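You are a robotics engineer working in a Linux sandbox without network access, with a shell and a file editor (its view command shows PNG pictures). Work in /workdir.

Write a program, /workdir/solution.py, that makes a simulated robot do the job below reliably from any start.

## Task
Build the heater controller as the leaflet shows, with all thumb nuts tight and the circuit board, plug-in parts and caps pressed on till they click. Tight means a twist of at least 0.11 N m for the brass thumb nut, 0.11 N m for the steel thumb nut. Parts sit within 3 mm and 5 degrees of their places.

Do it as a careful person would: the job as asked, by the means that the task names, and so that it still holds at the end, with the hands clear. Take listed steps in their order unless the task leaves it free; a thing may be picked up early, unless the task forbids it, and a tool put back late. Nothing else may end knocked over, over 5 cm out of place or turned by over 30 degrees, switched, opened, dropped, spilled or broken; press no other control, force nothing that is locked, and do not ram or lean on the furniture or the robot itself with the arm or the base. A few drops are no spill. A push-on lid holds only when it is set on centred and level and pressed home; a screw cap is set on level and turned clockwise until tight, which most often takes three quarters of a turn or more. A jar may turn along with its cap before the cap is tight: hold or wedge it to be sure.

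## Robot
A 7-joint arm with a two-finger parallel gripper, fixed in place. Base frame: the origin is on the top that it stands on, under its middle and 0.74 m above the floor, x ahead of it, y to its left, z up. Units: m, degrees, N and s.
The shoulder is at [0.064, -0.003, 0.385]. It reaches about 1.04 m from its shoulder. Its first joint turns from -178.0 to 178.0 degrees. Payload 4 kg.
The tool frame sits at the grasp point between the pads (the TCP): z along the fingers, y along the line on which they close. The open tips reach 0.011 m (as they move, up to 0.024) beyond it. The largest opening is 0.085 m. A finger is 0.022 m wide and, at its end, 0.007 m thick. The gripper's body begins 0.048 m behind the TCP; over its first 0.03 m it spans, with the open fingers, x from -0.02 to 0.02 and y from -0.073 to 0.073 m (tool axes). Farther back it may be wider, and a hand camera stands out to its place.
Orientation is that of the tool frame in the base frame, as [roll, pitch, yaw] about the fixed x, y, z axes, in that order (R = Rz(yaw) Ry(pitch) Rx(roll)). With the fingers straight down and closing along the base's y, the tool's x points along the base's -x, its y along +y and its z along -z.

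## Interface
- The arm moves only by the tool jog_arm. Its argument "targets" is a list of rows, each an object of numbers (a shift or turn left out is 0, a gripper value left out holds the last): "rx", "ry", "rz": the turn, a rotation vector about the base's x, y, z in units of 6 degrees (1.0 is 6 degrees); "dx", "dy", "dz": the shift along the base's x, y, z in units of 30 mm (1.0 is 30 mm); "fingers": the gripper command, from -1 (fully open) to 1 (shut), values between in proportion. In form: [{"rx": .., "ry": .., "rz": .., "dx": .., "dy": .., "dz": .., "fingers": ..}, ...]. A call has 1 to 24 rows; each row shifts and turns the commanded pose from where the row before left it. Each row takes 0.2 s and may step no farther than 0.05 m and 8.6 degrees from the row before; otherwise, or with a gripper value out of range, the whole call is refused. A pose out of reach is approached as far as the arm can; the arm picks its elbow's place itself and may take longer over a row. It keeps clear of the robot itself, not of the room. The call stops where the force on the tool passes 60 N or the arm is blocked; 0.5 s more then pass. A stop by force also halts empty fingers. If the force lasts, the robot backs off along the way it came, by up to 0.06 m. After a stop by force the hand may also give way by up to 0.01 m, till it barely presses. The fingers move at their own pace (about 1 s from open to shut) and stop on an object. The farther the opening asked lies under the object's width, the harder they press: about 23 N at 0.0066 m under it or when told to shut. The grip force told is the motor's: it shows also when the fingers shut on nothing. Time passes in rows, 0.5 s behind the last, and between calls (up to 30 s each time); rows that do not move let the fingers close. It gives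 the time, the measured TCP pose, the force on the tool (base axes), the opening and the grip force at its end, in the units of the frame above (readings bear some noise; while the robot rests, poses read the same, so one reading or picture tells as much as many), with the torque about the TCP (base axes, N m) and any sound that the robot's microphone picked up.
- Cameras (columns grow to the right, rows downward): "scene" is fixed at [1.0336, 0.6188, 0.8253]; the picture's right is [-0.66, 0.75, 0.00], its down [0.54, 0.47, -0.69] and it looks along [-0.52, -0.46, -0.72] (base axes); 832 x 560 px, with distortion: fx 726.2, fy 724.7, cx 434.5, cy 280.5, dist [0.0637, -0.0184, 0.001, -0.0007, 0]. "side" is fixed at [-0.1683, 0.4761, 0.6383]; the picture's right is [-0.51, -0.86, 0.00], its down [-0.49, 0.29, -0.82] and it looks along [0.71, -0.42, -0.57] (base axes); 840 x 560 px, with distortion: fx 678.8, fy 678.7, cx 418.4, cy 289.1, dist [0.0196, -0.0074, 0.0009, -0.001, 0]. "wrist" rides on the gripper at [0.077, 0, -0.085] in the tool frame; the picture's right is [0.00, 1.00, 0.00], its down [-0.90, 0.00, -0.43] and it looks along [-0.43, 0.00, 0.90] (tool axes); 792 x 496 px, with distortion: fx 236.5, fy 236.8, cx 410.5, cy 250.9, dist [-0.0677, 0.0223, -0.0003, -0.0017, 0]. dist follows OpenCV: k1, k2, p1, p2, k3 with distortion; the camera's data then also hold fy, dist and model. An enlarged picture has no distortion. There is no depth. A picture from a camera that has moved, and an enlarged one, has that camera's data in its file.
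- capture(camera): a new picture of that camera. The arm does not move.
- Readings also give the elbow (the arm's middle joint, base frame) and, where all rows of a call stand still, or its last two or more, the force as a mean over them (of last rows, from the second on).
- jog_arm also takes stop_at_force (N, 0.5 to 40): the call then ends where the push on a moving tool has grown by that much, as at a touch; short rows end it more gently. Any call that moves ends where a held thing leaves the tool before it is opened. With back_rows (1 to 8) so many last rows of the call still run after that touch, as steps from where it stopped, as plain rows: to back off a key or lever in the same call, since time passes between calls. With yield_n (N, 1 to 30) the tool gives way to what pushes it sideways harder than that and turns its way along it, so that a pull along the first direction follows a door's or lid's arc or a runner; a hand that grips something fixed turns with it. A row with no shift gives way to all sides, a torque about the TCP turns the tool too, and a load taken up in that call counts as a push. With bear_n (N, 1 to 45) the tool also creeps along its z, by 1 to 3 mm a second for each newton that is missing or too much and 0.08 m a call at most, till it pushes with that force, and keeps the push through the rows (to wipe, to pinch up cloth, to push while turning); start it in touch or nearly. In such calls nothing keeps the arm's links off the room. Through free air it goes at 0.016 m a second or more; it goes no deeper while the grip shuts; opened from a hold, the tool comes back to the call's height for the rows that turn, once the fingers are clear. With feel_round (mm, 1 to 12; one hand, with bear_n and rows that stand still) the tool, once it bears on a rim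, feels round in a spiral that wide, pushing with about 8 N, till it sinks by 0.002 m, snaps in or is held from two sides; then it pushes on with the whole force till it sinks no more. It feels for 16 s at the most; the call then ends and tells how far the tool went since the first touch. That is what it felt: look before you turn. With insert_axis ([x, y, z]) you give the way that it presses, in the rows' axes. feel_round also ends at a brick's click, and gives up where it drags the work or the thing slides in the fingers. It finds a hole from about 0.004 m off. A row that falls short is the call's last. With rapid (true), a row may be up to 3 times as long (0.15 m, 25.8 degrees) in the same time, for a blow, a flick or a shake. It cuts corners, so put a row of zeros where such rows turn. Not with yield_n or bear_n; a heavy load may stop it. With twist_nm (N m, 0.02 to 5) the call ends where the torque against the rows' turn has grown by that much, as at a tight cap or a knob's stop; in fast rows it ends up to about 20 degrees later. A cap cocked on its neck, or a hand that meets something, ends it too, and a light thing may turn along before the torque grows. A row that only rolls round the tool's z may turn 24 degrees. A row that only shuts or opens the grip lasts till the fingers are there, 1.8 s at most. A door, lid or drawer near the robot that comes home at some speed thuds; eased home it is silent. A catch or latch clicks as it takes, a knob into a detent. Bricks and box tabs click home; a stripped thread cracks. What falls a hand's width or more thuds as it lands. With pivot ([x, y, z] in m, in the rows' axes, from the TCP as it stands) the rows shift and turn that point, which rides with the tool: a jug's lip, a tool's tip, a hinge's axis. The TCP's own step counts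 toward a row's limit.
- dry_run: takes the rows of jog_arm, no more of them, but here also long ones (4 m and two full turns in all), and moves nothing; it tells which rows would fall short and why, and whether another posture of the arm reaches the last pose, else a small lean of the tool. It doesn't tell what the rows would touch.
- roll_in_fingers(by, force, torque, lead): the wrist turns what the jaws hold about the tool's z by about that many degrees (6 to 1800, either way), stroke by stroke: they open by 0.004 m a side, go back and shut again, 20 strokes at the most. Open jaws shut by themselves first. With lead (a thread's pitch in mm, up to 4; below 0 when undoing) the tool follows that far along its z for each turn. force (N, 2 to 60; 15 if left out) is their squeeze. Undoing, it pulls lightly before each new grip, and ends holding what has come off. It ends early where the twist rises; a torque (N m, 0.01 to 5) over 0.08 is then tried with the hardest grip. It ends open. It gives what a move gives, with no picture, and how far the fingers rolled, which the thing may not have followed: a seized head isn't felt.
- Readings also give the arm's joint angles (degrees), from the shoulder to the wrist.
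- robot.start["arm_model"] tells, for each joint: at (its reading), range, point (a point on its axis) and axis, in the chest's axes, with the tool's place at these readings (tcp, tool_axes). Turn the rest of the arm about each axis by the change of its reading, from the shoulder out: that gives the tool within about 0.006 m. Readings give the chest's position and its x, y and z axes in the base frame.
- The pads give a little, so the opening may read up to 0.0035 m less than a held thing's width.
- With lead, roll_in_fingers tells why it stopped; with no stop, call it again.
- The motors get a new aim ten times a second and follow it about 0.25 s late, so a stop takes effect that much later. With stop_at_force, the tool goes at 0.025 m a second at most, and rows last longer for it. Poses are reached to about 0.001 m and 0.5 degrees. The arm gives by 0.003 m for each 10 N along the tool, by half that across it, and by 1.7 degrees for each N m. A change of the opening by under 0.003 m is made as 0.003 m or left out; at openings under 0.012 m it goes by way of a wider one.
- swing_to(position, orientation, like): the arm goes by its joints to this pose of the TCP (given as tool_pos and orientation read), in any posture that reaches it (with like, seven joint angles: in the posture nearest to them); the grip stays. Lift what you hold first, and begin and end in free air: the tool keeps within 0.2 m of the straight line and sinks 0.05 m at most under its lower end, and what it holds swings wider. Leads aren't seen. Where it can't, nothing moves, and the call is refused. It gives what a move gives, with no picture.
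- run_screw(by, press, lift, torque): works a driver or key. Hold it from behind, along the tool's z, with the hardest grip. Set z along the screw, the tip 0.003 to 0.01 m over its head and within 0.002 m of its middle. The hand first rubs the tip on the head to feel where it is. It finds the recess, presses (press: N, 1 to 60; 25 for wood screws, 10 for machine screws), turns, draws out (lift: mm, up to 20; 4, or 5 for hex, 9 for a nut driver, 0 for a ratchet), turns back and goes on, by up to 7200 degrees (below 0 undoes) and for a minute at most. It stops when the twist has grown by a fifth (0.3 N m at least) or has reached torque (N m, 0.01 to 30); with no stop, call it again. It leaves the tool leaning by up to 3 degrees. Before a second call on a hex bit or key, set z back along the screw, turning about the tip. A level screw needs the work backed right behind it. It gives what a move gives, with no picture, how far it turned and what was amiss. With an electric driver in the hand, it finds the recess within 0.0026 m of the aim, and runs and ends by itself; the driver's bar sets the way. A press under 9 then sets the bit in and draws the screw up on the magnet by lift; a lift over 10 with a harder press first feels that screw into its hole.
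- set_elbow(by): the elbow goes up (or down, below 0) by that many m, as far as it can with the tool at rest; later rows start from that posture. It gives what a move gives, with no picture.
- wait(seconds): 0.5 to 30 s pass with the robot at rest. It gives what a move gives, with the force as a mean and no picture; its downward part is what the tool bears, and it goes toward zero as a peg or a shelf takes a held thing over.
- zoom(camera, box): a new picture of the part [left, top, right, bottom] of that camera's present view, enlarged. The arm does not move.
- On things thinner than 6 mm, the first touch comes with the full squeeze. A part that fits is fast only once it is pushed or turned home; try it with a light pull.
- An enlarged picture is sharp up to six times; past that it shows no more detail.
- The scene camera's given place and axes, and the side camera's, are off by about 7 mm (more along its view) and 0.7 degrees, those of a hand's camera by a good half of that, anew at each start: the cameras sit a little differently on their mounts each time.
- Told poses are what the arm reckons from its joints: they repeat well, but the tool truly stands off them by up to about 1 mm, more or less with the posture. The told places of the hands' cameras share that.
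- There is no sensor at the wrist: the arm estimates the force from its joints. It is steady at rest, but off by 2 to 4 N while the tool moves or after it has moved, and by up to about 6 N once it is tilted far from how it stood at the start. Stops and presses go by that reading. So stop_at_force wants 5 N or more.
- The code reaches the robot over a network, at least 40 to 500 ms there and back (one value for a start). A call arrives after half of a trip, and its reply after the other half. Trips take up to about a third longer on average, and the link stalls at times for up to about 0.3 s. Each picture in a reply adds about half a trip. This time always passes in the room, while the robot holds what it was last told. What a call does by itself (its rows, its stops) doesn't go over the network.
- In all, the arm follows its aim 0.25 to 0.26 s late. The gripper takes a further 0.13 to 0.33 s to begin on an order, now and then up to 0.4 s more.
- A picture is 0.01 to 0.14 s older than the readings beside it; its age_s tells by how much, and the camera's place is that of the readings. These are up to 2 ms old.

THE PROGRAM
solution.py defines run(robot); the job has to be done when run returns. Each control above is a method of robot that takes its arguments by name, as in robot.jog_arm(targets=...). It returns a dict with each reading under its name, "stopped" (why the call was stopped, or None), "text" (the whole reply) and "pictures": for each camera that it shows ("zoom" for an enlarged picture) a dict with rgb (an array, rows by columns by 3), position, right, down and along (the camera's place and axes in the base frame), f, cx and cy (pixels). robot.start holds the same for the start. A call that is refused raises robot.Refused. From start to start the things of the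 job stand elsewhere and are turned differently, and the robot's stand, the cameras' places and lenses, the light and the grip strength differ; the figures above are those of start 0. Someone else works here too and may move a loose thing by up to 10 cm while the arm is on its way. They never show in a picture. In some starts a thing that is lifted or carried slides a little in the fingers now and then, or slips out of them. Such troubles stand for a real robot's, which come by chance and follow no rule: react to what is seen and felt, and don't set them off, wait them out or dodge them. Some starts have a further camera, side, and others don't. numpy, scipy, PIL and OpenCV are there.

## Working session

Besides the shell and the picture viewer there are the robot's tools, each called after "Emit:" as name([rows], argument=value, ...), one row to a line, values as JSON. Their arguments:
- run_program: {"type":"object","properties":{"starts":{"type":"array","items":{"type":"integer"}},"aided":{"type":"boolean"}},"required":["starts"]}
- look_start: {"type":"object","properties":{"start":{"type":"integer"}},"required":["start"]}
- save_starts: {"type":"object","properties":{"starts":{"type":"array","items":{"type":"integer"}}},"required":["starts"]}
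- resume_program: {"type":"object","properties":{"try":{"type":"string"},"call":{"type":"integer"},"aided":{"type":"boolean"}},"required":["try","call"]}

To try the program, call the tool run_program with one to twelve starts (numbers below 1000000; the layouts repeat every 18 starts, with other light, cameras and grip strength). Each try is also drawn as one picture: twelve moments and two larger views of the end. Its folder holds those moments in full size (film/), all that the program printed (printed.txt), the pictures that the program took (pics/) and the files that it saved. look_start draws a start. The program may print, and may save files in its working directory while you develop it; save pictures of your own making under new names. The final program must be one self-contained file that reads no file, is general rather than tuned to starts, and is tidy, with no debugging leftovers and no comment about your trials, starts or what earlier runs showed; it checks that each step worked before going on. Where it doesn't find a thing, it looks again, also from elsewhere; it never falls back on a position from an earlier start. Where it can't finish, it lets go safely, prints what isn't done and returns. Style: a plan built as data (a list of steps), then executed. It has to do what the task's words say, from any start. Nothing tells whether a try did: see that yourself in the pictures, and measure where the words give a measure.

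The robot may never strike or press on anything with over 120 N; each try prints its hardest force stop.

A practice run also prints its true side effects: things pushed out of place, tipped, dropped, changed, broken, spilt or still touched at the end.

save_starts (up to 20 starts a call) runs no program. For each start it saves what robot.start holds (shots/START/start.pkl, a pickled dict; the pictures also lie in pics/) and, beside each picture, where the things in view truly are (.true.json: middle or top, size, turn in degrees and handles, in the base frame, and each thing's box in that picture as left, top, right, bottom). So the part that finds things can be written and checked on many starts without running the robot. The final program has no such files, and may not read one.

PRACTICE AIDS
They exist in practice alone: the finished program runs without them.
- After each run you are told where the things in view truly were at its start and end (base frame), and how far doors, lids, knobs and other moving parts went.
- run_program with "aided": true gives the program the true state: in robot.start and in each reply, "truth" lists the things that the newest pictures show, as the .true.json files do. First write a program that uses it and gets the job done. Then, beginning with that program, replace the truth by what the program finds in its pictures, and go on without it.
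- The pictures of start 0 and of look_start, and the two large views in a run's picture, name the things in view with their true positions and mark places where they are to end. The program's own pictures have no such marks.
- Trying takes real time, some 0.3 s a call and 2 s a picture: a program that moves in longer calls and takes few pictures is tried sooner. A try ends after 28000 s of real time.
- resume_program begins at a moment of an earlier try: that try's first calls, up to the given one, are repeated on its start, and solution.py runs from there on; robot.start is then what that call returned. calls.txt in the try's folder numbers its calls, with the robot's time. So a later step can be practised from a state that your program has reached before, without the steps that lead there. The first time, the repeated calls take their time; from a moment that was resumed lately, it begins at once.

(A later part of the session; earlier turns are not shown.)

```bash
cd /workdir; d=$(ls -d runs/* | tail -1); echo $d; cat $d/printed.txt | cut -c1-700; ls $d/pics | grep png | tr '\n' ' '; cat $d/calls.txt
```

```text
runs/003_start0
{'stopped': None, 'text': 'would fall short: row 12, 13, 14, 15 (row 12: joint 4 at its end (1 is at the shoulder); short by 0.021 m and 0.0 degrees; no clear posture reaches the last pose from here)', 'would fall short': 'row 12, 13, 14, 15 (row 12: joint 4 at its end (1 is at the shoulder); short by 0.021 m and 0.0 degrees; no clear posture reaches the last pose from here)', 'pictures': {}}
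jog [0.55, 0.05, 0.25] 1.1 clock: 3.5 | tool_pos: [0.5507, 0.0515, 0.2501] | orientation: [180.0, 0.0, 180.0] | ft_force: [1.3, -0.1, -1.4] | moment: [-0.03, 0.11, -0.08] | width: 0.0851 | gripper_force: 0.0 | joint angles: [-1.9, 34.4, -12.3, 90.1, 8.3, 56.4, 167.1] | elbow: [0.296, -0.013, 0.7329] | joints allow a turn about the tool's z of: [360.0, -50.0] | chest position: [-0.0001, 0.0001, 0.3848] | chest axes: [[1.0, 0.0, 0.0], [0.0, 1.0, 0.0], [0.0, 0.0, 1.0]] [] None
cap 1.9 taken ['wrist'] None
['stopped', 'text', 'taken', 'pictures']
zoom 2.5 3.87 times; it has an f, cx and cy of its own ['zoom'] None
jog [0.55, 0.0, 0.13] 3.0 clock: 5.8 | tool_pos: [0.5503, -0.0006, 0.1301] | orientation: [180.0, 0.0, 180.0] | ft_force: [0.3, 1.6, -1.2] | moment: [-0.52, -0.14, 0.01] | width: 0.0851 | gripper_force: 0.1 | joint angles: [-13.5, 46.8, -21.2, 96.5, 23.6, 41.2, 160.4] | elbow: [0.3549, -0.0771, 0.6752] | joints allow a turn about the tool's z of: [360.0, -50.0] | chest position: [-0.0001, 0.0001, 0.3848] | chest axes: [[1.0, 0.0, 0.0], [0.0, 1.0, 0.0], [0.0, 0.0, 1.0]] [] None
zoom 4.0 1.88 times; it has an f, cx and cy of its own ['zoom'] None
shut 4.5 clock: 8.2 | tool_pos: [0.5502, -0.0005, 0.1298] | orientation: [180.0, 0.0, 180.0] | ft_force: [0.2, 1.6, -1.2] | mean force: [0.18, 1.58, -1.2] | moment: [-0.53, -0.15, 0.0] | width: 0.0 | gripper_force: 18.5 | joint angles: [-13.4, 46.8, -21.2, 96.5, 23.6, 41.2, 160.4] | elbow: [0.3558, -0.0771, 0.6739] | joints allow a turn about the tool's z of: [360.0, -50.0] | chest position: [-0.0001, 0.0001, 0.3848] | chest axes: [[1.0, 0.0, 0.0], [0.0, 1.0, 0.0], [0.0, 0.0, 1.0]] [] None
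half 4.9 clock: 9.9 | tool_pos: [0.5502, -0.0005, 0.1298] | orientation: [180.0, 0.0, 180.0] | ft_force: [0.3, 1.5, -1.2] | mean force: [0.21, 1.57, -1.17] | moment: [-0.51, -0.13, 0.01] | width: 0.0422 | gripper_force: 0.2 | joint angles: [-13.4, 46.8, -21.2, 96.5, 23.6, 41.2, 160.4] | elbow: [0.3558, -0.0771, 0.6739] | joints allow a turn about the tool's z of: [360.0, -50.0] | chest position: [-0.0001, 0.0001, 0.3848] | chest axes: [[1.0, 0.0, 0.0], [0.0, 1.0, 0.0], [0.0, 0.0, 1.0]] [] None
.5 5.2 clock: 11.3 | tool_pos: [0.5502, -0.0005, 0.1297] | orientation: [180.0, 0.0, 180.0] | ft_force: [0.2, 1.6, -1.3] | mean force: [0.22, 1.59, -1.16] | moment: [-0.52, -0.16, 0.01] | width: 0.0211 | gripper_force: 0.2 | joint angles: [-13.4, 46.8, -21.2, 96.5, 23.6, 41.1, 160.4] | elbow: [0.3558, -0.0771, 0.6739] | joints allow a turn about the tool's z of: [360.0, -50.0] | chest position: [-0.0001, 0.0001, 0.3848] | chest axes: [[1.0, 0.0, 0.0], [0.0, 1.0, 0.0], [0.0, 0.0, 1.0]] [] None
-.5 5.9 clock: 13.0 | tool_pos: [0.5502, -0.0005, 0.1297] | orientation: [180.0, 0.0, 180.0] | ft_force: [0.2, 1.6, -1.2] | mean force: [0.22, 1.61, -1.15] | moment: [-0.52, -0.14, 0.0] | width: 0.064 | gripper_force: 0.0 | joint angles: [-13.4, 46.8, -21.2, 96.5, 23.6, 41.1, 160.4] | elbow: [0.3558, -0.0771, 0.6739] | joints allow a turn about the tool's z of: [360.0, -50.0] | chest position: [-0.0001, 0.0001, 0.3848] | chest axes: [[1.0, 0.0, 0.0], [0.0, 1.0, 0.0], [0.0, 0.0, 1.0]] [] None
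wait 6.1 clock: 14.1 | tool_pos: [0.5502, -0.0005, 0.1297] | orientation: [180.0, 0.0, 180.0] | ft_force: [0.2, 1.6, -1.2] | mean force: [0.21, 1.61, -1.13] | moment: [-0.52, -0.13, 0.01] | width: 0.064 | gripper_force: 0.1 | joint angles: [-13.4, 46.8, -21.2, 96.5, 23.6, 41.1, 160.4] | elbow: [0.3558, -0.0771, 0.6739] | chest position: [-0.0001, 0.0001, 0.3848] | chest axes: [[1.0, 0.0, 0.0], [0.0, 1.0, 0.0], [0.0, 0.0, 1.0]] [] None
swing 6.7 clock: 16.4 | tool_pos: [0.3602, 0.1303, 0.1302] | orientation: [-179.9, 0.2, 180.0] | ft_force: [3.3, -0.9, -0.6] | moment: [0.13, 0.4, 0.06] | width: 0.064 | gripper_force: 0.1 | joint angles: [11.7, 34.2, -15.7, 128.4, 26.6, 20.3, 130.0] | elbow: [0.292, 0.0422, 0.7341] | chest position: [-0.0001, 0.0001, 0.3848] | chest axes: [[1.0, 0.0, 0.0], [0.0, 1.0, 0.0], [0.0, 0.0, 1.0]] [] None
cap 7.7 taken ['wrist'] None
swing 9.0 clock: 21.9 | tool_pos: [0.7602, 0.1292, 0.1301] | orientation: [179.8, 0.2, 179.8] | ft_force: [1.2, 1.4, -0.1] | moment: [-0.39, 0.29, 0.02] | width: 0.064 | gripper_force: 0.0 | joint angles: [0.6, 81.1, -62.8, 27.1, 61.7, 85.9, 155.3] | elbow: [0.475, -0.005, 0.4551] | chest position: [-0.0001, 0.0001, 0.3848] | chest axes: [[1.0, 0.0, 0.0], [0.0, 1.0, 0.0], [0.0, 0.0, 1.0]] [] None
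cap 10.1 taken ['wrist'] None
refused it found no way there; nothing moved
000_scene.png 000_side.png 000_wrist.png 003_wrist.png 004_zoom.png 007_zoom.png 016_wrist.png 019_wrist.png 1 0.1 s dry_run
2 3.5 s jog_arm
3 3.6 s capture
4 3.8 s zoom
5 5.8 s jog_arm
6 5.9 s zoom
7 8.2 s jog_arm
8 9.9 s jog_arm
9 11.3 s jog_arm
10 13.0 s jog_arm
11 14.1 s wait
12 16.4 s swing_to
13 16.5 s capture
14 21.9 s swing_to
15 22.0 s capture
```

View /workdir/runs/003_start0/pics/003_wrist.png

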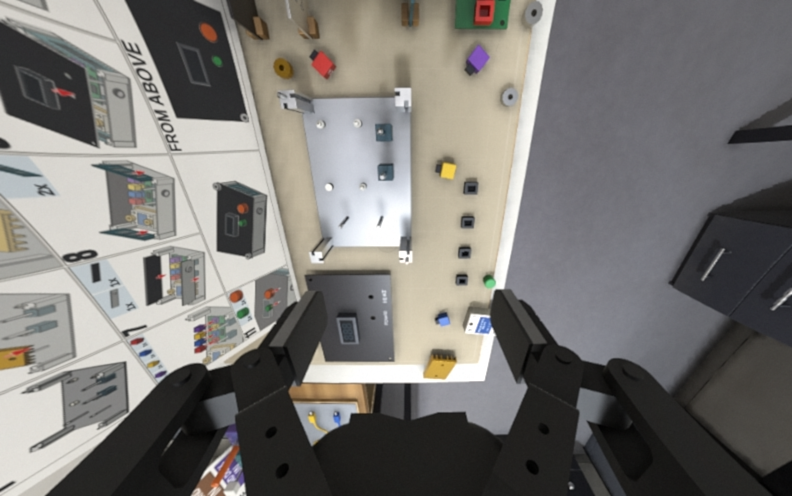

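View /workdir/runs/003_start0/pics/007_zoom.png

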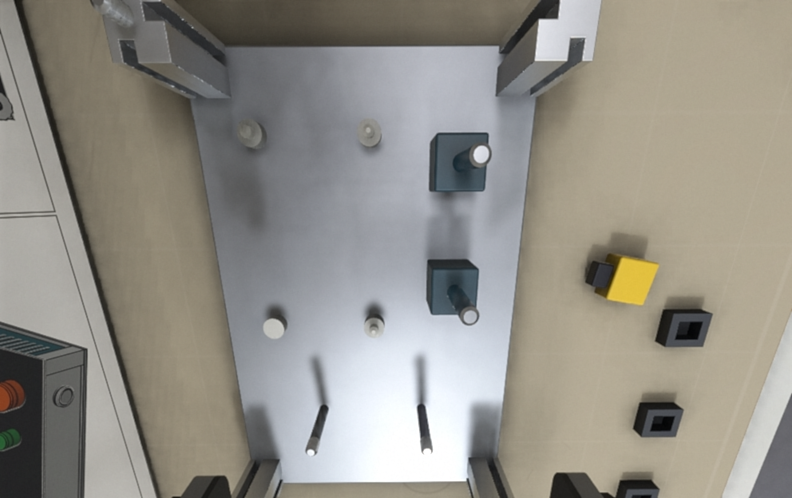

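View /workdir/runs/003_start0/pics/016_wrist.png

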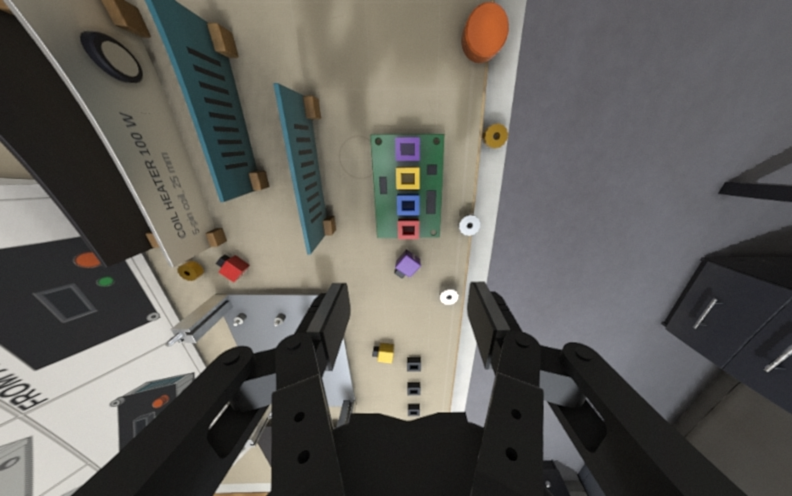

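```bash
cd /workdir; for f in runs/003_start0/pics/0{03,04,07,16,19}*.json; do cat $f; echo; done; python3 -c "
import pickle
for s in (0,2,9,11):
    d=pickle.load(open(f'shots/{s}/start.pkl','rb')); print(d['arm_model']); print({k:v for k,v in d['pictures']['wrist'].items() if k!='rgb'})
"
```

```text
{"position": [0.4737, 0.0516, 0.3347], "right": [-0.0012, 1.0, 0.0008], "down": [0.9024, 0.0008, 0.4311], "along": [0.4311, 0.0012, -0.9024], "f": 236.5, "cx": 410.5, "cy": 250.9, "fy": 236.8, "dist": [-0.0677, 0.0223, -0.0003, -0.0017, 0], "model": "radial", "age_s": 0.026}
{"position": [0.4737, 0.0515, 0.3347], "right": [-0.0011, 1.0, 0.0009], "down": [0.9024, 0.0007, 0.4309], "along": [0.4309, 0.0013, -0.9024], "f": 915.8, "cx": 396.6, "cy": 401.5, "age_s": 0.03}
{"position": [0.4735, -0.0003, 0.2148], "right": [-0.0008, 1.0, 0.0012], "down": [0.9025, 0.0002, 0.4307], "along": [0.4307, 0.0015, -0.9025], "f": 444.4, "cx": 394.4, "cy": 399.8, "age_s": 0.033}
{"position": [0.2832, 0.1308, 0.2146], "right": [-0.0005, 1.0, -0.0005], "down": [0.9017, 0.0007, 0.4324], "along": [0.4324, -0.0002, -0.9017], "f": 236.5, "cx": 410.5, "cy": 250.9, "fy": 236.8, "dist": [-0.0677, 0.0223, -0.0003, -0.0017, 0], "model": "radial", "age_s": 0.047}
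{"position": [0.6831, 0.1296, 0.2149], "right": [0.002, 1.0, 0.0037], "down": [0.9009, -0.0034, 0.434], "along": [0.434, 0.0025, -0.9009], "f": 236.5, "cx": 410.5, "cy": 250.9, "fy": 236.8, "dist": [-0.0677, 0.0223, -0.0003, -0.0017, 0], "model": "radial", "age_s": 0.043}
{'at': [51.12, 33.26, -8.26, 81.56, 4.95, 65.53, 119.91], 'range': [[-175.0, 175.0], [-126.0, 126.0], [-175.0, 175.0], [2.0, 145.0], [-175.0, 175.0], [-117.0, 117.0], [-175.0, 175.0]], 'point': [[0.06, 0.0, -0.1283], [0.0642, -0.0034, 0.0], [0.1416, 0.0824, 0.176], [0.2086, 0.1756, 0.3524], [0.2977, 0.3434, 0.2666], [0.3457, 0.4271, 0.2227], [0.3455, 0.4272, 0.0553]], 'axis': [[0.0, 0.0, 1.0], [-0.7785, 0.6277, 0.0], [-0.3442, -0.4269, -0.8362], [-0.8458, 0.5276, 0.0788], [-0.4537, -0.7891, 0.4141], [-0.8669, 0.4985, 0.0002], [0.0002, -0.0002, 1.0]], 'slides': [False, False, False, False, False, False, False], 'tcp': [0.3455, 0.4273, -0.0868], 'tool_axes': [[-1.0, -0.0001, 0.0002], [-0.0001, 1.0, 0.0002], [-0.0002, 0.0002, -1.0]]}
{'position': array([0.2685, 0.4274, 0.3827]), 'right': array([-6.0e-04,  1.0e+00,  1.4e-03]), 'down': array([0.9026, 0.    , 0.4307]), 'along': array([ 0.4307,  0.0015, -0.9026]), 'f': 236.5, 'cx': 410.5, 'cy': 250.9, 'fy': 236.8, 'dist': array([-0.0677,  0.0223, -0.0003, -0.0017,  0.    ]), 'model': 'radial', 'age_s': 0.026}
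{'at': [0.06, 29.98, -36.55, 97.63, 20.39, 59.09, 136.53], 'range': [[-175.0, 175.0], [-126.0, 126.0], [-175.0, 175.0], [2.0, 145.0], [-175.0, 175.0], [-117.0, 117.0], [-175.0, 175.0]], 'point': [[0.06, 0.0, -0.1283], [0.06, -0.0054, 0.0], [0.1651, -0.0116, 0.1823], [0.267, -0.0064, 0.3664], [0.3934, 0.1219, 0.2614], [0.4593, 0.1846, 0.2071], [0.4595, 0.1847, 0.0396]], 'axis': [[0.0, 0.0, 1.0], [-0.0011, 1.0, 0.0], [-0.4997, -0.0006, -0.8662], [-0.5168, 0.8027, 0.2976], [-0.6227, -0.591, 0.5128], [-0.6892, 0.7246, -0.0017], [-0.0018, 0.0006, 1.0]], 'slides': [False, False, False, False, False, False, False], 'tcp': [0.4597, 0.1846, -0.1024], 'tool_axes': [[-1.0, -0.0016, -0.0018], [-0.0016, 1.0, -0.0006], [0.0018, -0.0006, -1.0]]}
{'position': array([0.3822, 0.1848, 0.3668]), 'right': array([-5.e-04,  1.e+00, -7.e-04]), 'down': array([9.021e-01, 7.000e-04, 4.315e-01]), 'along': array([ 4.315e-01, -3.000e-04, -9.021e-01]), 'f': 236.5, 'cx': 410.5, 'cy': 250.9, 'fy': 236.8, 'dist': array([-0.0677,  0.0223, -0.0003, -0.0017,  0.    ]), 'model': 'radial', 'age_s': 0.029}
{'at': [-70.67, 31.29, 4.67, 92.38, -3.01, 56.37, -103.65], 'range': [[-175.0, 175.0], [-126.0, 126.0], [-175.0, 175.0], [2.0, 145.0], [-175.0, 175.0], [-117.0, 117.0], [-175.0, 175.0]], 'point': [[0.06, 0.0, -0.1283], [0.0549, -0.0018, 0.0], [0.0851, -0.107, 0.1798], [0.1274, -0.2084, 0.3593], [0.1747, -0.3755, 0.2439], [0.1959, -0.4612, 0.1853], [0.1963, -0.4613, 0.0179]], 'axis': [[0.0, 0.0, 1.0], [0.9436, 0.331, 0.0], [-0.1719, 0.4901, -0.8546], [0.9635, 0.2642, -0.0423], [-0.1977, 0.8096, 0.5527], [0.9717, 0.2364, 0.0014], [-0.0017, 0.0011, 1.0]], 'slides': [False, False, False, False, False, False, False], 'tcp': [0.1966, -0.4615, -0.1242], 'tool_axes': [[-1.0, -0.0004, -0.0017], [-0.0004, 1.0, -0.0011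], [0.0017, -0.0011, -1.0]]}
{'position': array([ 0.1197, -0.4612,  0.3452]), 'right': array([-7.e-04,  1.e+00, -0.e+00]), 'down': array([9.025e-01, 6.000e-04, 4.307e-01]), 'along': array([ 4.307e-01,  3.000e-04, -9.025e-01]), 'f': 236.5, 'cx': 410.5, 'cy': 250.9, 'fy': 236.8, 'dist': array([-0.0677,  0.0223, -0.0003, -0.0017,  0.    ]), 'model': 'radial', 'age_s': 0.028}
{'at': [2.08, 31.85, -37.57, 80.53, 19.44, 74.25, 139.25], 'range': [[-175.0, 175.0], [-126.0, 126.0], [-175.0, 175.0], [2.0, 145.0], [-175.0, 175.0], [-117.0, 117.0], [-175.0, 175.0]], 'point': [[0.06, 0.0, -0.1283], [0.0602, -0.0054, 0.0], [0.1714, -0.0077, 0.1787], [0.2788, 0.0013, 0.3595], [0.4272, 0.1372, 0.3047], [0.5043, 0.2038, 0.2758], [0.5038, 0.204, 0.1084]], 'axis': [[0.0, 0.0, 1.0], [-0.0364, 0.9993, 0.0], [-0.5273, -0.0192, -0.8495], [-0.5464, 0.7733, 0.3217], [-0.7286, -0.6283, 0.2727], [-0.6527, 0.7576, 0.0017], [0.0021, -0.0004, 1.0]], 'slides': [False, False, False, False, False, False, False], 'tcp': [0.5035, 0.2041, -0.0337], 'tool_axes': [[-1.0, 0.0001, 0.0021], [0.0001, 1.0, 0.0004], [-0.0021, 0.0004, -1.0]]}
{'position': array([0.4268, 0.2041, 0.436 ]), 'right': array([-1.1e-03,  1.0e+00,  8.0e-04]), 'down': array([9.033e-01, 7.000e-04, 4.291e-01]), 'along': array([ 0.4291,  0.0012, -0.9033]), 'f': 236.5, 'cx': 410.5, 'cy': 250.9, 'fy': 236.8, 'dist': array([-0.0677,  0.0223, -0.0003, -0.0017,  0.    ]), 'model': 'radial', 'age_s': 0.089}
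```

```bash
cd /workdir; cat > dev/base.py <<'EOF'
import numpy as np, time, pickle, cv2
from scipy.spatial.transform import Rotation as Rot
def Rz(a): return Rot.from_euler('z',a,degrees=True).as_matrix()
def Ry(a): return Rot.from_euler('y',a,degrees=True).as_matrix()
def Rx(a): return Rot.from_euler('x',a,degrees=True).as_matrix()
def pose(r):
    return np.array(r['tool_pos']), Rot.from_euler('xyz', r['orientation'], degrees=True).as_matrix()
def down(yaw, tilt=0):
    # yaw: direction of tool x (camera side); tilt>0 lifts the camera
    return Rz(yaw)@Ry(-tilt)@np.diag([1.,-1,-1])
def row(d,w): return dict(zip(('dx','dy','dz','rx','ry','rz'),map(float,np.r_[np.array(d)/0.03,np.array(w)/6])))
class A:
    def __init__(s,robot):
        s.robot=robot; s.r=robot.start; s.t0=time.time(); s.n=0
    def show(s,tag):
        r=s.r
        print(f"{tag} t={r['clock']} p={r['tool_pos']} o={r['orientation']} F={r['ft_force']} w={r['width']} q={r['joint angles']} el={r['elbow']} {r['stopped'] or ''}")
    def go(s,p,R,**kw):
        p0,R0=pose(s.r)
        d=np.array(p)-p0; w=Rot.from_matrix(R@R0.T).as_rotvec(degrees=True)
        n=int(max(1,np.ceil(np.linalg.norm(d)/0.045),np.ceil(np.linalg.norm(w)/8)))
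        rows=[row(d/n,w/n)]*n
        while rows:
            s.r=s.robot.jog_arm(targets=rows[:24],**kw); rows=rows[24:]
        s.show('go %s'%np.round(p,4))
    def grip(s,w):
        s.r=s.robot.jog_arm(targets=[{'fingers':float(np.clip(1-2*w/0.085,-1,1))}]); s.show('grip')
    def snap(s,name,cam='wrist',at=None,half=None,z=None):
        if at is None: pic=s.robot.capture(camera=cam)['pictures'][cam]
        else:
            c=dict(s.robot.start['pictures'][cam])
            if cam=='wrist':
                p,R=pose(s.r); c['position']=p+R@[0.077,0,-0.085]; c['right']=R[:,1]; c['down']=R@[-0.9026,0,-0.4307]; c['along']=R@[-0.4307,0,0.9026]
            d=np.array(at)-c['position']; Z=d@c['along']
            u=c['cx']+c['f']*(d@c['right'])/Z; v=c['cy']+c['f']*(d@c['down'])/Z
            H,W=c['rgb'].shape[:2]; h=max(c['f']*half/Z,H/12); w=h*W/H
            u=np.clip(u,w,W-w); v=np.clip(v,h,H-h)
            pic=s.robot.zoom(camera=cam,box=[int(u-w),int(v-h),int(u+w),int(v+h)])['pictures']['zoom']
        pic=dict(pic); pic['tool']=pose(s.r); pic['width']=s.r['width']; pic['q']=s.r['joint angles']
        pickle.dump(pic,open(name+'.pkl','wb')); cv2.imwrite(name+'.png',pic['rgb'][:,:,::-1])
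    def view(s,name,at,yaw,tilt,dist,half):
        R=down(yaw,tilt); al=R@[-0.4307,0,0.9026]; dn=R@[-0.9026,0,-0.4307]
        c=np.array(at)-dist*(al-0.15*dn)
        s.go(c-R@[0.077,0,-0.085],R); s.r=s.robot.wait(seconds=0.5)
        s.snap(name,at=at,half=half)
EOF
cat dev/base.py > solution.py; cat >> solution.py <<'EOF'
def run(robot):
    a=A(robot)
    a.go([0.5,0.25,0.25],down(120))
    a.go([0.5,0.25,0.2],down(0))
    a.r=robot.set_elbow(by=0.3); a.show('elbow')
    for yaw in (0,-45,-90,35,125):
        a.go([0.5,0.25,0.2],down(yaw))
        a.snap(f'g{yaw}_scene','scene',[0.5,0.25,0.29],0.14)
        a.snap(f'g{yaw}_side','side',[0.5,0.25,0.29],0.14)
    a.go([0.5,0.1,0.2],down(60))
    B=[0.53,-0.035,0.03]
    for i,(yaw,t,dist) in enumerate([(90,0,0.23),(45,0,0.23),(0,0,0.23),(0,20,0.23),(-45,0,0.23),(-90,20,0.23),(-135,10,0.23)]):
        a.view(f'base{i}',B,yaw,t,dist,0.115)
    a.go([0.5,0.1,0.2],down(-60))
    for nm,at,half in [('pcb',[0.35,0.135,0.025],0.06),('plug',[0.53,0.115,0.02],0.03),('relay',[0.74,0.18,0.02],0.05)]:
        for i,(yaw,t) in enumerate([(-60,0),(30,10),(120,-10)]):
            a.view(f'{nm}{i}',at,yaw,t,0.17,half)
        a.go(np.array(at)+[0,0,0.15],down(0))
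EOF
```

```text
(no output)
```

Emit:
run_program(starts=[0])

```text
start 0: the program ran to its end; ended at 92 s after 71 calls; force stops 0; side effects: none; picture: runs/004_start0/film.png
truly, at the start (base frame, m): gold heat sink middle [0.882, 0.109, 0.017], turned -100.0 degrees; white relay middle [0.759, 0.179, 0.021], turned 172.0 degrees; silver socket panel middle [0.287, -0.051, 0.036], turned -180.0 degrees; black mains panel middle [0.287, -0.109, 0.036], turned -180.0 degrees; teal vent panel middle [0.307, 0.056, 0.036], turned -180.0 degrees; teal vent panel middle [0.267, 0.003, 0.036], turned -180.0 degrees; black controller lid middle [0.76, -0.045, 0.027], turned -180.0 degrees; brass thumb nut middle [0.398, -0.087, 0.017], turned -86.0 degrees; brass thumb nut middle [0.281, 0.201, 0.006], turned 33.0 degrees; green circuit board middle [0.322, 0.13, 0.024], turned -180.0 degrees; red fuse middle [0.393, -0.044, 0.018], turned -136.0 degrees; blue timer module middle [0.756, 0.107, 0.018], turned -72.0 degrees; yellow capacitor middle [0.509, 0.099, 0.018], turned -100.0 degrees; purple sensor module middle [0.394, 0.127, 0.018], turned -38.0 degrees; steel thumb nut middle [0.427, 0.17, 0.017], turned 115.0 degrees; steel thumb nut middle [0.352, 0.183, 0.017], turned 116.0 degrees
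truly, at the end (base frame, m): gold heat sink middle [0.882, 0.109, 0.017], turned -100.0 degrees; white relay middle [0.759, 0.179, 0.021], turned 172.0 degrees; silver socket panel middle [0.287, -0.051, 0.036], turned -180.0 degrees; black mains panel middle [0.287, -0.109, 0.036], turned -180.0 degrees; teal vent panel middle [0.307, 0.056, 0.036], turned -180.0 degrees; teal vent panel middle [0.267, 0.003, 0.036], turned -180.0 degrees; black controller lid middle [0.76, -0.045, 0.027], turned -180.0 degrees; brass thumb nut middle [0.398, -0.087, 0.017], turned -86.0 degrees; brass thumb nut middle [0.281, 0.201, 0.006], turned 33.0 degrees; green circuit board middle [0.322, 0.13, 0.024], turned -180.0 degrees; red fuse middle [0.393, -0.044, 0.018], turned -136.0 degrees; blue timer module middle [0.756, 0.107, 0.018], turned -72.0 degrees; yellow capacitor middle [0.509, 0.099, 0.018], turned -100.0 degrees; purple sensor module middle [0.394, 0.127, 0.018], turned -38.0 degrees; steel thumb nut middle [0.427, 0.17, 0.017], turned 115.0 degrees; steel thumb nut middle [0.352, 0.183, 0.017], turned 116.0 degrees
q=[36.2, 61.4, 65.8, 88.4, -47.8, 71.0, -98.5] el=[0.3658, 0.2121, 0.581] 
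go [0.5 0.1 0.2] t=47.6 p=[0.4999, 0.0997, 0.2001] o=[179.9, -0.1, -59.7] F=[2.1, -0.5, -1.9] w=0.0851 q=[44.8, 41.3, 50.3, 103.7, -38.7, 53.9, -37.1] el=[0.2651, 0.193, 0.698] 
go [0.3366 0.1582 0.1044] t=49.4 p=[0.336, 0.1584, 0.1049] o=[179.9, -0.1, -60.3] F=[1.6, -0.7, 0.2] w=0.0851 q=[54.9, 40.7, 34.7, 131.9, -60.7, 25.1, -29.3] el=[0.2249, 0.223, 0.7011] 
go [0.3152 0.1149 0.0986] t=55.9 p=[0.3182, 0.1186, 0.0989] o=[-179.3, -8.9, 24.5] F=[0.1, 0.1, -0.1] w=0.0851 q=[-22.4, 82.5, -85.5, 144.7, -81.6, -81.9, 81.3] el=[0.4409, -0.169, 0.4461] 
go [0.3563 0.1241 0.1079] t=61.0 p=[0.3522, 0.1236, 0.107] o=[178.8, 8.4, 111.4] F=[0.4, 0.0, -0.2] w=0.0851 q=[-13.2, 99.0, -102.3, 130.2, -90.4, -113.6, 175.5] el=[0.463, -0.108, 0.3249] 
go [0.35  0.135 0.175] t=65.8 p=[0.349, 0.1338, 0.1751] o=[179.8, -0.1, -0.1] F=[2.6, 0.9, -1.6] w=0.0851 q=[-23.0, 74.4, -96.0, 127.0, -106.0, -85.6, 75.7] el=[0.427, -0.1689, 0.5039] 
go [0.5166 0.1382 0.0994] t=68.0 p=[0.5173, 0.1394, 0.0984] o=[179.7, 0.3, -59.9] F=[2.0, -0.2, 0.2] w=0.0851 q=[-21.5, 81.4, -81.4, 98.4, -97.8, -80.3, 44.6] el=[0.4421, -0.1619, 0.4539] 
go [0.4952 0.0949 0.0936] t=72.4 p=[0.4959, 0.0944, 0.0938] o=[-179.8, -10.1, 30.0] F=[1.4, -0.7, -0.6] w=0.0851 q=[-33.8, 83.3, -83.4, 115.4, -85.4, -74.7, 127.5] el=[0.3997, -0.241, 0.44] 
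go [0.5363 0.1041 0.1029] t=75.8 p=[0.5151, 0.0992, 0.098] o=[175.8, -0.6, 73.5] F=[0.7, 0.4, -1.0] w=0.0851 q=[-27.6, 88.4, -89.9, 105.7, -87.3, -89.2, 175.3] el=[0.4271, -0.2049, 0.4031] 
go [0.53  0.115 0.17 ] t=79.9 p=[0.5298, 0.1151, 0.1701] o=[-179.8, 0.3, 0.1] F=[2.3, -0.2, -1.4] w=0.0851 q=[-24.6, 80.8, -93.6, 95.4, -99.8, -92.6, 108.7] el=[0.4321, -0.1829, 0.4577] 
go [0.7266 0.2032 0.0994] t=82.2 p=[0.726, 0.2037, 0.0986] o=[179.7, -0.2, -59.8] F=[-0.8, 0.2, 0.4] w=0.0851 q=[2.9, 87.7, -84.7, 35.5, -95.5, -89.1, 81.9] el=[0.48, 0.0099, 0.4081] 
go [0.7052 0.1599 0.0936] t=86.6 p=[0.7063, 0.1601, 0.0935] o=[179.9, -10.1, 30.0] F=[1.4, 0.6, -1.0] w=0.0851 q=[-14.2, 88.2, -86.6, 66.2, -89.1, -78.3, 157.6] el=[0.465, -0.114, 0.4048] 
go [0.7463 0.1691 0.1029] t=89.1 p=[0.7121, 0.1617, 0.0954] o=[177.6, -7.0, 44.7] F=[1.4, 0.5, 0.3] w=0.0851 q=[-11.2, 88.6, -88.0, 60.3, -89.2, -82.1, 175.2] el=[0.4699, -0.093, 0.4009] 
go [0.74 0.18 0.17] t=92.2 p=[0.74, 0.18, 0.1707] o=[-179.8, 0.2, 0.2] F=[0.6, -0.7, -1.7] w=0.0851 q=[3.3, 82.5, -86.8, 28.7, -96.7, -95.1, 148.1] el=[0.4762, 0.0128, 0.4458]
```

```bash
cd /workdir; d=$(ls -d runs/* | tail -1); echo $d; cat $d/printed.txt | cut -c1-300; ls $d
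cat > dev/grid.py <<'EOF'
import sys, cv2, numpy as np
out=sys.argv[1]; nc=int(sys.argv[2]); sc=float(sys.argv[3]); ims=[cv2.imread(f) for f in sys.argv[4:]]
h=max(i.shape[0] for i in ims); w=max(i.shape[1] for i in ims)
L=[]
for f,i in zip(sys.argv[4:],ims):
    c=np.zeros((h,w,3),np.uint8); c[:i.shape[0],:i.shape[1]]=i
    c=cv2.resize(c,None,fx=sc,fy=sc,interpolation=cv2.INTER_AREA); cv2.putText(c,f.split('/')[-1][:-4],(3,14),0,0.45,(0,0,255),1); L.append(c)
while len(L)%nc: L.append(L[0]*0)
cv2.imwrite(out,np.vstack([np.hstack(L[i:i+nc]) for i in range(0,len(L),nc)]))
EOF
python3 dev/grid.py dev/t.png 3 0.6 $d/g{0,-45,-90,35,125}_scene.png $d/g{0,-45,-90,35}_side.png
```

```text
runs/004_start0
go [0.5  0.25 0.25] t=2.2 p=[0.5001, 0.2505, 0.2496] o=[-179.8, -0.2, 120.0] F=[-0.2, -0.4, -1.1] w=0.0851 q=[34.0, 35.2, 7.5, 87.6, -5.4, 57.8, 95.0] el=[0.265, 0.1319, 0.728] 
go [0.5  0.25 0.2 ] t=6.0 p=[0.4996, 0.2502, 0.2] o=[179.7, 0.2, -0.1] F=[0.3, -0.5, 0.5] w=0.0851 q=[51.8, 43.1, 37.1, 91.6, -29.6, 55.8, -5.2] el=[0.2449, 0.2239, 0.6902] 
elbow t=7.5 p=[0.5003, 0.2506, 0.2005] o=[179.8, 0.1, 0.0] F=[0.8, -0.3, -1.4] w=0.0851 q=[43.1, 40.2, 22.0, 91.2, -17.6, 52.3, -14.9] el=[0.2641, 0.182, 0.705] 
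go [0.5  0.25 0.2 ] t=8.3 p=[0.5001, 0.2505, 0.2003] o=[179.8, 0.1, 0.0] F=[0.9, -0.3, -1.2] w=0.0851 q=[43.1, 40.2, 22.0, 91.2, -17.7, 52.3, -14.8] el=[0.264, 0.183, 0.7049] 
go [0.5  0.25 0.2 ] t=10.6 p=[0.4997, 0.25, 0.1995] o=[-179.8, 0.0, -44.8] F=[2.2, -0.6, 0.6] w=0.0851 q=[49.5, 41.8, 33.0, 92.1, -26.8, 54.0, -52.0] el=[0.2492, 0.2107, 0.6961] 
go [0.5  0.25 0.2 ] t=12.9 p=[0.4995, 0.2497, 0.2003] o=[180.0, -0.1, -90.1] F=[2.0, 0.5, -1.6] w=0.0851 q=[56.1, 45.1, 45.1, 92.1, -36.0, 58.3, -90.0] el=[0.234, 0.2459, 0.6779] 
go [0.5  0.25 0.2 ] t=17.1 p=[0.5, 0.2494, 0.2005] o=[-180.0, 0.2, 35.0] F=[1.3, -0.9, 0.4] w=0.0851 q=[36.6, 39.2, 11.6, 91.1, -9.3, 50.8, 13.3] el=[0.278, 0.1549, 0.7099] 
go [0.5  0.25 0.2 ] t=20.6 p=[0.4999, 0.2491, 0.2007] o=[179.8, 0.0, 125.2] F=[0.3, 0.0, -0.6] w=0.0851 q=[21.6, 39.8, -12.6, 90.9, 10.4, 50.3, 87.2] el=[0.311, 0.0941, 0.7091] 
go [0.5 0.1 0.2] t=23.4 p=[0.5004, 0.0999, 0.1994] o=[-179.9, -0.4, 59.7] F=[2.1, 0.8, -0.4] w=0.0851 q=[15.6, 33.5, 4.8, 102.7, -4.3, 43.8, 51.3] el=[0.286, 0.057, 0.7352] 
go [ 0.53   -0.0441  0.1675] t=24.8 p=[0.53, -0.0439, 0.1671] o=[-180.0, 0.2, 90.5] F=[1.7, 2.2, -0.2] w=0.0851 q=[-8.4, 39.1, -4.7, 99.6, 4.8, 41.5, 91.6] el=[0.321, -0.0439, 0.712] 
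go [ 0.5236 -0.0414  0.1675] t=27.9 p=[0.5234, -0.0417, 0.1675] o=[-179.7, 0.0, 44.6] F=[2.0, -0.1, 0.8] w=0.0851 q=[0.1, 38.3, 8.4, 101.1, -8.1, 41.4, 57.1] el=[0.322, -0.005, 0.714] 
go [ 0.5209 -0.035   0.1675] t=31.1 p=[0.5202, -0.0354, 0.1677] o=[-179.9, -0.1, -0.1] F=[1.9, -0.4, -1.7] w=0.0851 q=[8.6, 38.7, 20.0, 102.5, -18.8, 41.9, 21.3] el=[0.3232, 0.0341, 0.712] 
go [ 0.4745 -0.035   0.1561] t=33.9 p=[0.4751, -0.0346, 0.1559] o=[179.6, -19.8, 0.3] F=[0.7, 0.3, -1.3] w=0.0851 q=[-10.9, 31.1, -6.1, 131.2, -33.7, -2.3, 40.4] el=[0.272, -0.046, 0.745] 
go [ 0.5236 -0.0286  0.1675] t=37.2 p=[0.5232, -0.0287, 0.1678] o=[179.7, -0.3, -45.0] F=[0.4, 0.0, -0.8] w=0.0851 q=[22.0, 42.9, 39.7, 102.4, -35.3, 47.8, -10.3] el=[0.3311, 0.102, 0.69] 
go [0.53   0.0205 0.1561] t=40.6 p=[0.5299, 0.0207, 0.1566] o=[-179.8, -19.9, -90.4] F=[0.4, 2.3, 0.3] w=0.0851 q=[50.5, 58.6, 63.0, 99.3, -38.4, 52.8, -68.4] el=[0.2969, 0.2741, 0.599] 
go [ 0.5532 -0.0118  0.1638] t=43.7 p=[0.5528, -0.0121, 0.1628] o=[179.9, -10.3, -134.9] F=[1.3, 1.8, 0.1] w=0.0851 q=[36.2, 61.4, 65.8, 88.4, -47.8, 71.0, -98.5] el=[0.3658, 0.2121, 0.581] 
go [0.5 0.1 0.2] t=47.6 p=[0.4999, 0.0997, 0.2001] o=[179.9, -0.1, -59.7] F=[2.1, -0.5, -1.9] w=0.0851 q=[44.8, 41.3, 50.3, 103.7, -38.7, 53.9, -37.1] el=[0.2651, 0.193, 0.698] 
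go [0.3366 0.1582 0.1044] t=49.4 p=[0.336, 0.1584, 0.1049] o=[179.9, -0.1, -60.3] F=[1.6, -0.7, 0.2] w=0.0851 q=[54.9, 40.7, 34.7, 131.9, -60.7, 25.1, -29.3] el=[0.2249, 0.223, 0.7011] 
go [0.3152 0.1149 0.0986] t=55.9 p=[0.3182, 0.1186, 0.0989] o=[-179.3, -8.9, 24.5] F=[0.1, 0.1, -0.1] w=0.0851 q=[-22.4, 82.5, -85.5, 144.7, -81.6, -81.9, 81.3] el=[0.4409, -0.169, 0.4461] 
go [0.3563 0.1241 0.1079] t=61.0 p=[0.3522, 0.1236, 0.107] o=[178.8, 8.4, 111.4] F=[0.4, 0.0, -0.2] w=0.0851 q=[-13.2, 99.0, -102.3, 130.2, -90.4, -113.6, 175.5] el=[0.463, -0.108, 0.3249] 
go [0.35  0.135 0.175] t=65.8 p=[0.349, 0.1338, 0.1751] o=[179.8, -0.1, -0.1] F=[2.6, 0.9, -1.6] w=0.0851 q=[-23.0, 74.4, -96.0, 127.0, -106.0, -85.6, 75.7] el=[0.427, -0.1689, 0.5039] 
go [0.5166 0.1382 0.0994] t=68.0 p=[0.5173, 0.1394, 0.0984] o=[179.7, 0.3, -59.9] F=[2.0, -0.2, 0.2] w=0.0851 q=[-21.5, 81.4, -81.4, 98.4, -97.8, -80.3, 44.6] el=[0.4421, -0.1619, 0.4539] 
go [0.4952 0.0949 0.0936] t=72.4 p=[0.4959, 0.0944, 0.0938] o=[-179.8, -10.1, 30.0] F=[1.4, -0.7, -0.6] w=0.0851 q=[-33.8, 83.3, -83.4, 115.4, -85.4, -74.7, 127.5] el=[0.3997, -0.241, 0.44] 
go [0.5363 0.1041 0.1029] t=75.8 p=[0.5151, 0.0992, 0.098] o=[175.8, -0.6, 73.5] F=[0.7, 0.4, -1.0] w=0.0851 q=[-27.6, 88.4, -89.9, 105.7, -87.3, -89.2, 175.3] el=[0.4271, -0.2049, 0.4031] 
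go [0.53  0.115 0.17 ] t=79.9 p=[0.5298, 0.1151, 0.1701] o=[-179.8, 0.3, 0.1] F=[2.3, -0.2, -1.4] w=0.0851 q=[-24.6, 80.8, -93.6, 95.4, -99.8, -92.6, 108.7] el=[0.4321, -0.1829, 0.4577] 
go [0.7266 0.2032 0.0994] t=82.2 p=[0.726, 0.2037, 0.0986] o=[179.7, -0.2, -59.8] F=[-0.8, 0.2, 0.4] w=0.0851 q=[2.9, 87.7, -84.7, 35.5, -95.5, -89.1, 81.9] el=[0.48, 0.0099, 0.4081] 
go [0.7052 0.1599 0.0936] t=86.6 p=[0.7063, 0.1601, 0.0935] o=[179.9, -10.1, 30.0] F=[1.4, 0.6, -1.0] w=0.0851 q=[-14.2, 88.2, -86.6, 66.2, -89.1, -78.3, 157.6] el=[0.465, -0.114, 0.4048] 
go [0.7463 0.1691 0.1029] t=89.1 p=[0.7121, 0.1617, 0.0954] o=[177.6, -7.0, 44.7] F=[1.4, 0.5, 0.3] w=0.0851 q=[-11.2, 88.6, -88.0, 60.3, -89.2, -82.1, 175.2] el=[0.4699, -0.093, 0.4009] 
go [0.74 0.18 0.17] t=92.2 p=[0.74, 0.18, 0.1707] o=[-179.8, 0.2, 0.2] F=[0.6, -0.7, -1.7] w=0.0851 q=[3.3, 82.5, -86.8, 28.7, -96.7, -95.1, 148.1] el=[0.4762, 0.0128, 0.4458] 
base0.pkl
base0.png
base1.pkl
base1.png
base2.pkl
base2.png
base3.pkl
base3.png
base4.pkl
base4.png
base5.pkl
base5.png
base6.pkl
base6.png
calls.txt
film
film.png
g-45_scene.pkl
g-45_scene.png
g-45_side.pkl
g-45_side.png
g-90_scene.pkl
g-90_scene.png
g-90_side.pkl
g-90_side.png
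g0_scene.pkl
g0_scene.png
g0_side.pkl
g0_side.png
g125_scene.pkl
g125_scene.png
g125_side.pkl
g125_side.png
g35_scene.pkl
g35_scene.png
g35_side.pkl
g35_side.png
pcb0.pkl
pcb0.png
pcb1.pkl
pcb1.png
pcb2.pkl
pcb2.png
pics
plug0.pkl
plug0.png
plug1.pkl
plug1.png
plug2.pkl
plug2.png
printed.txt
relay0.pkl
relay0.png
relay1.pkl
relay1.png
relay2.pkl
relay2.png
solution.py
```

View /workdir/dev/t.png

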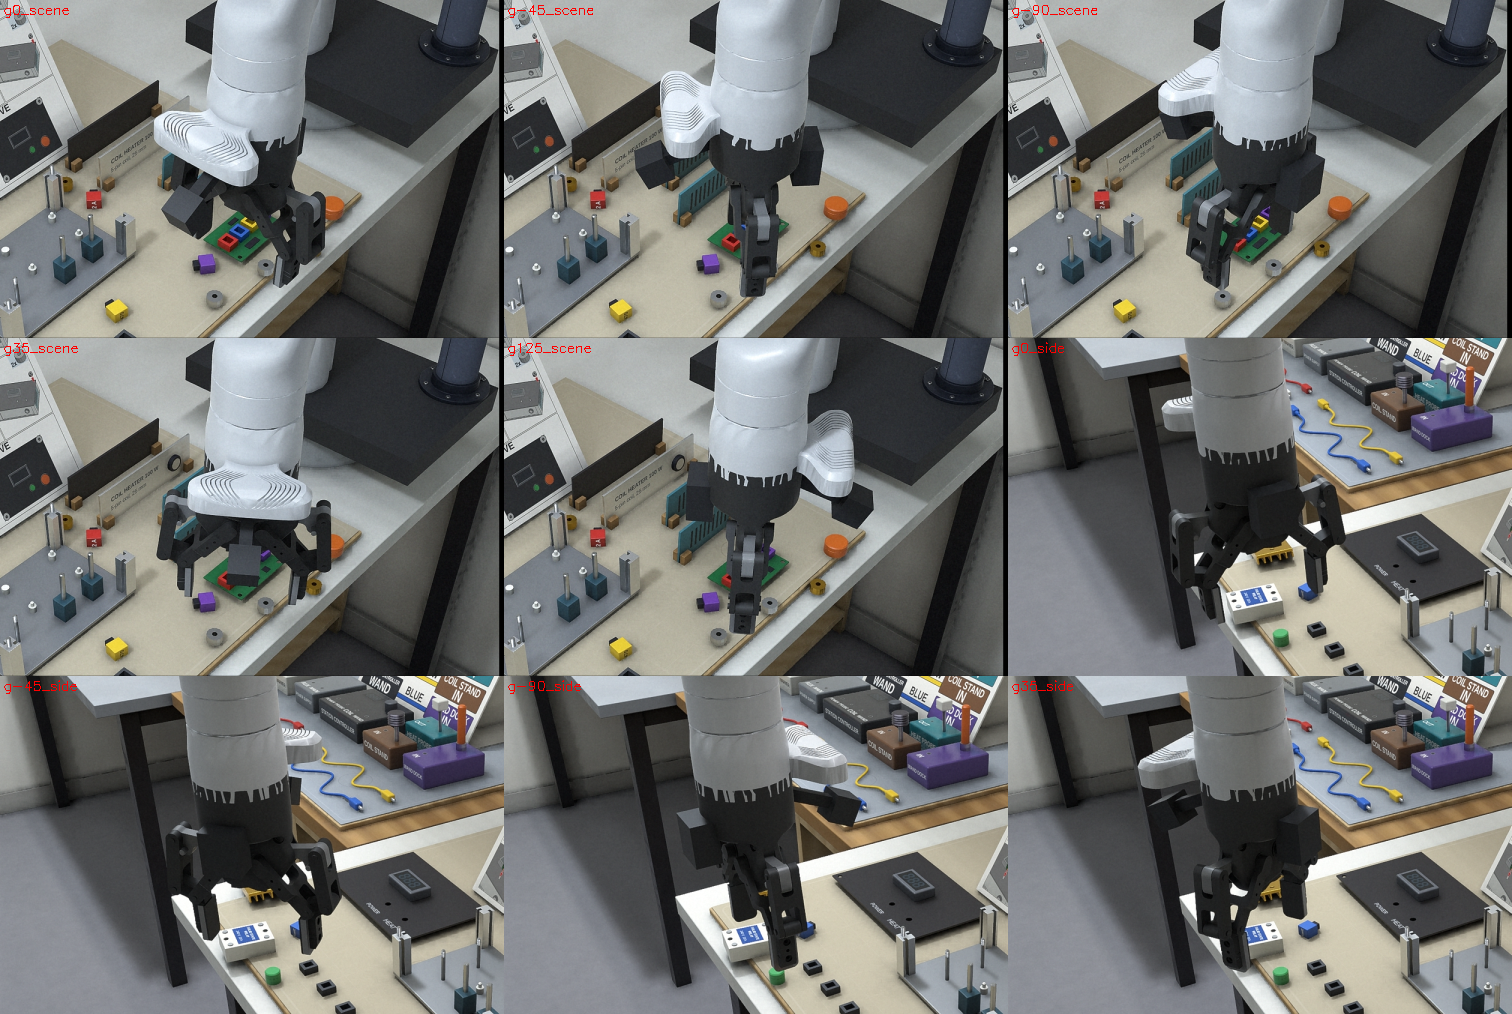

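```bash
cd /workdir; d=runs/004_start0; python3 dev/grid.py dev/t.png 2 1 $d/base{0,2,3,5}.png;  python3 dev/grid.py dev/t2.png 2 1 $d/pcb{0,1}.png $d/plug{0,1}.png $d/relay{0,1}.png
```

```text
(no output)
```

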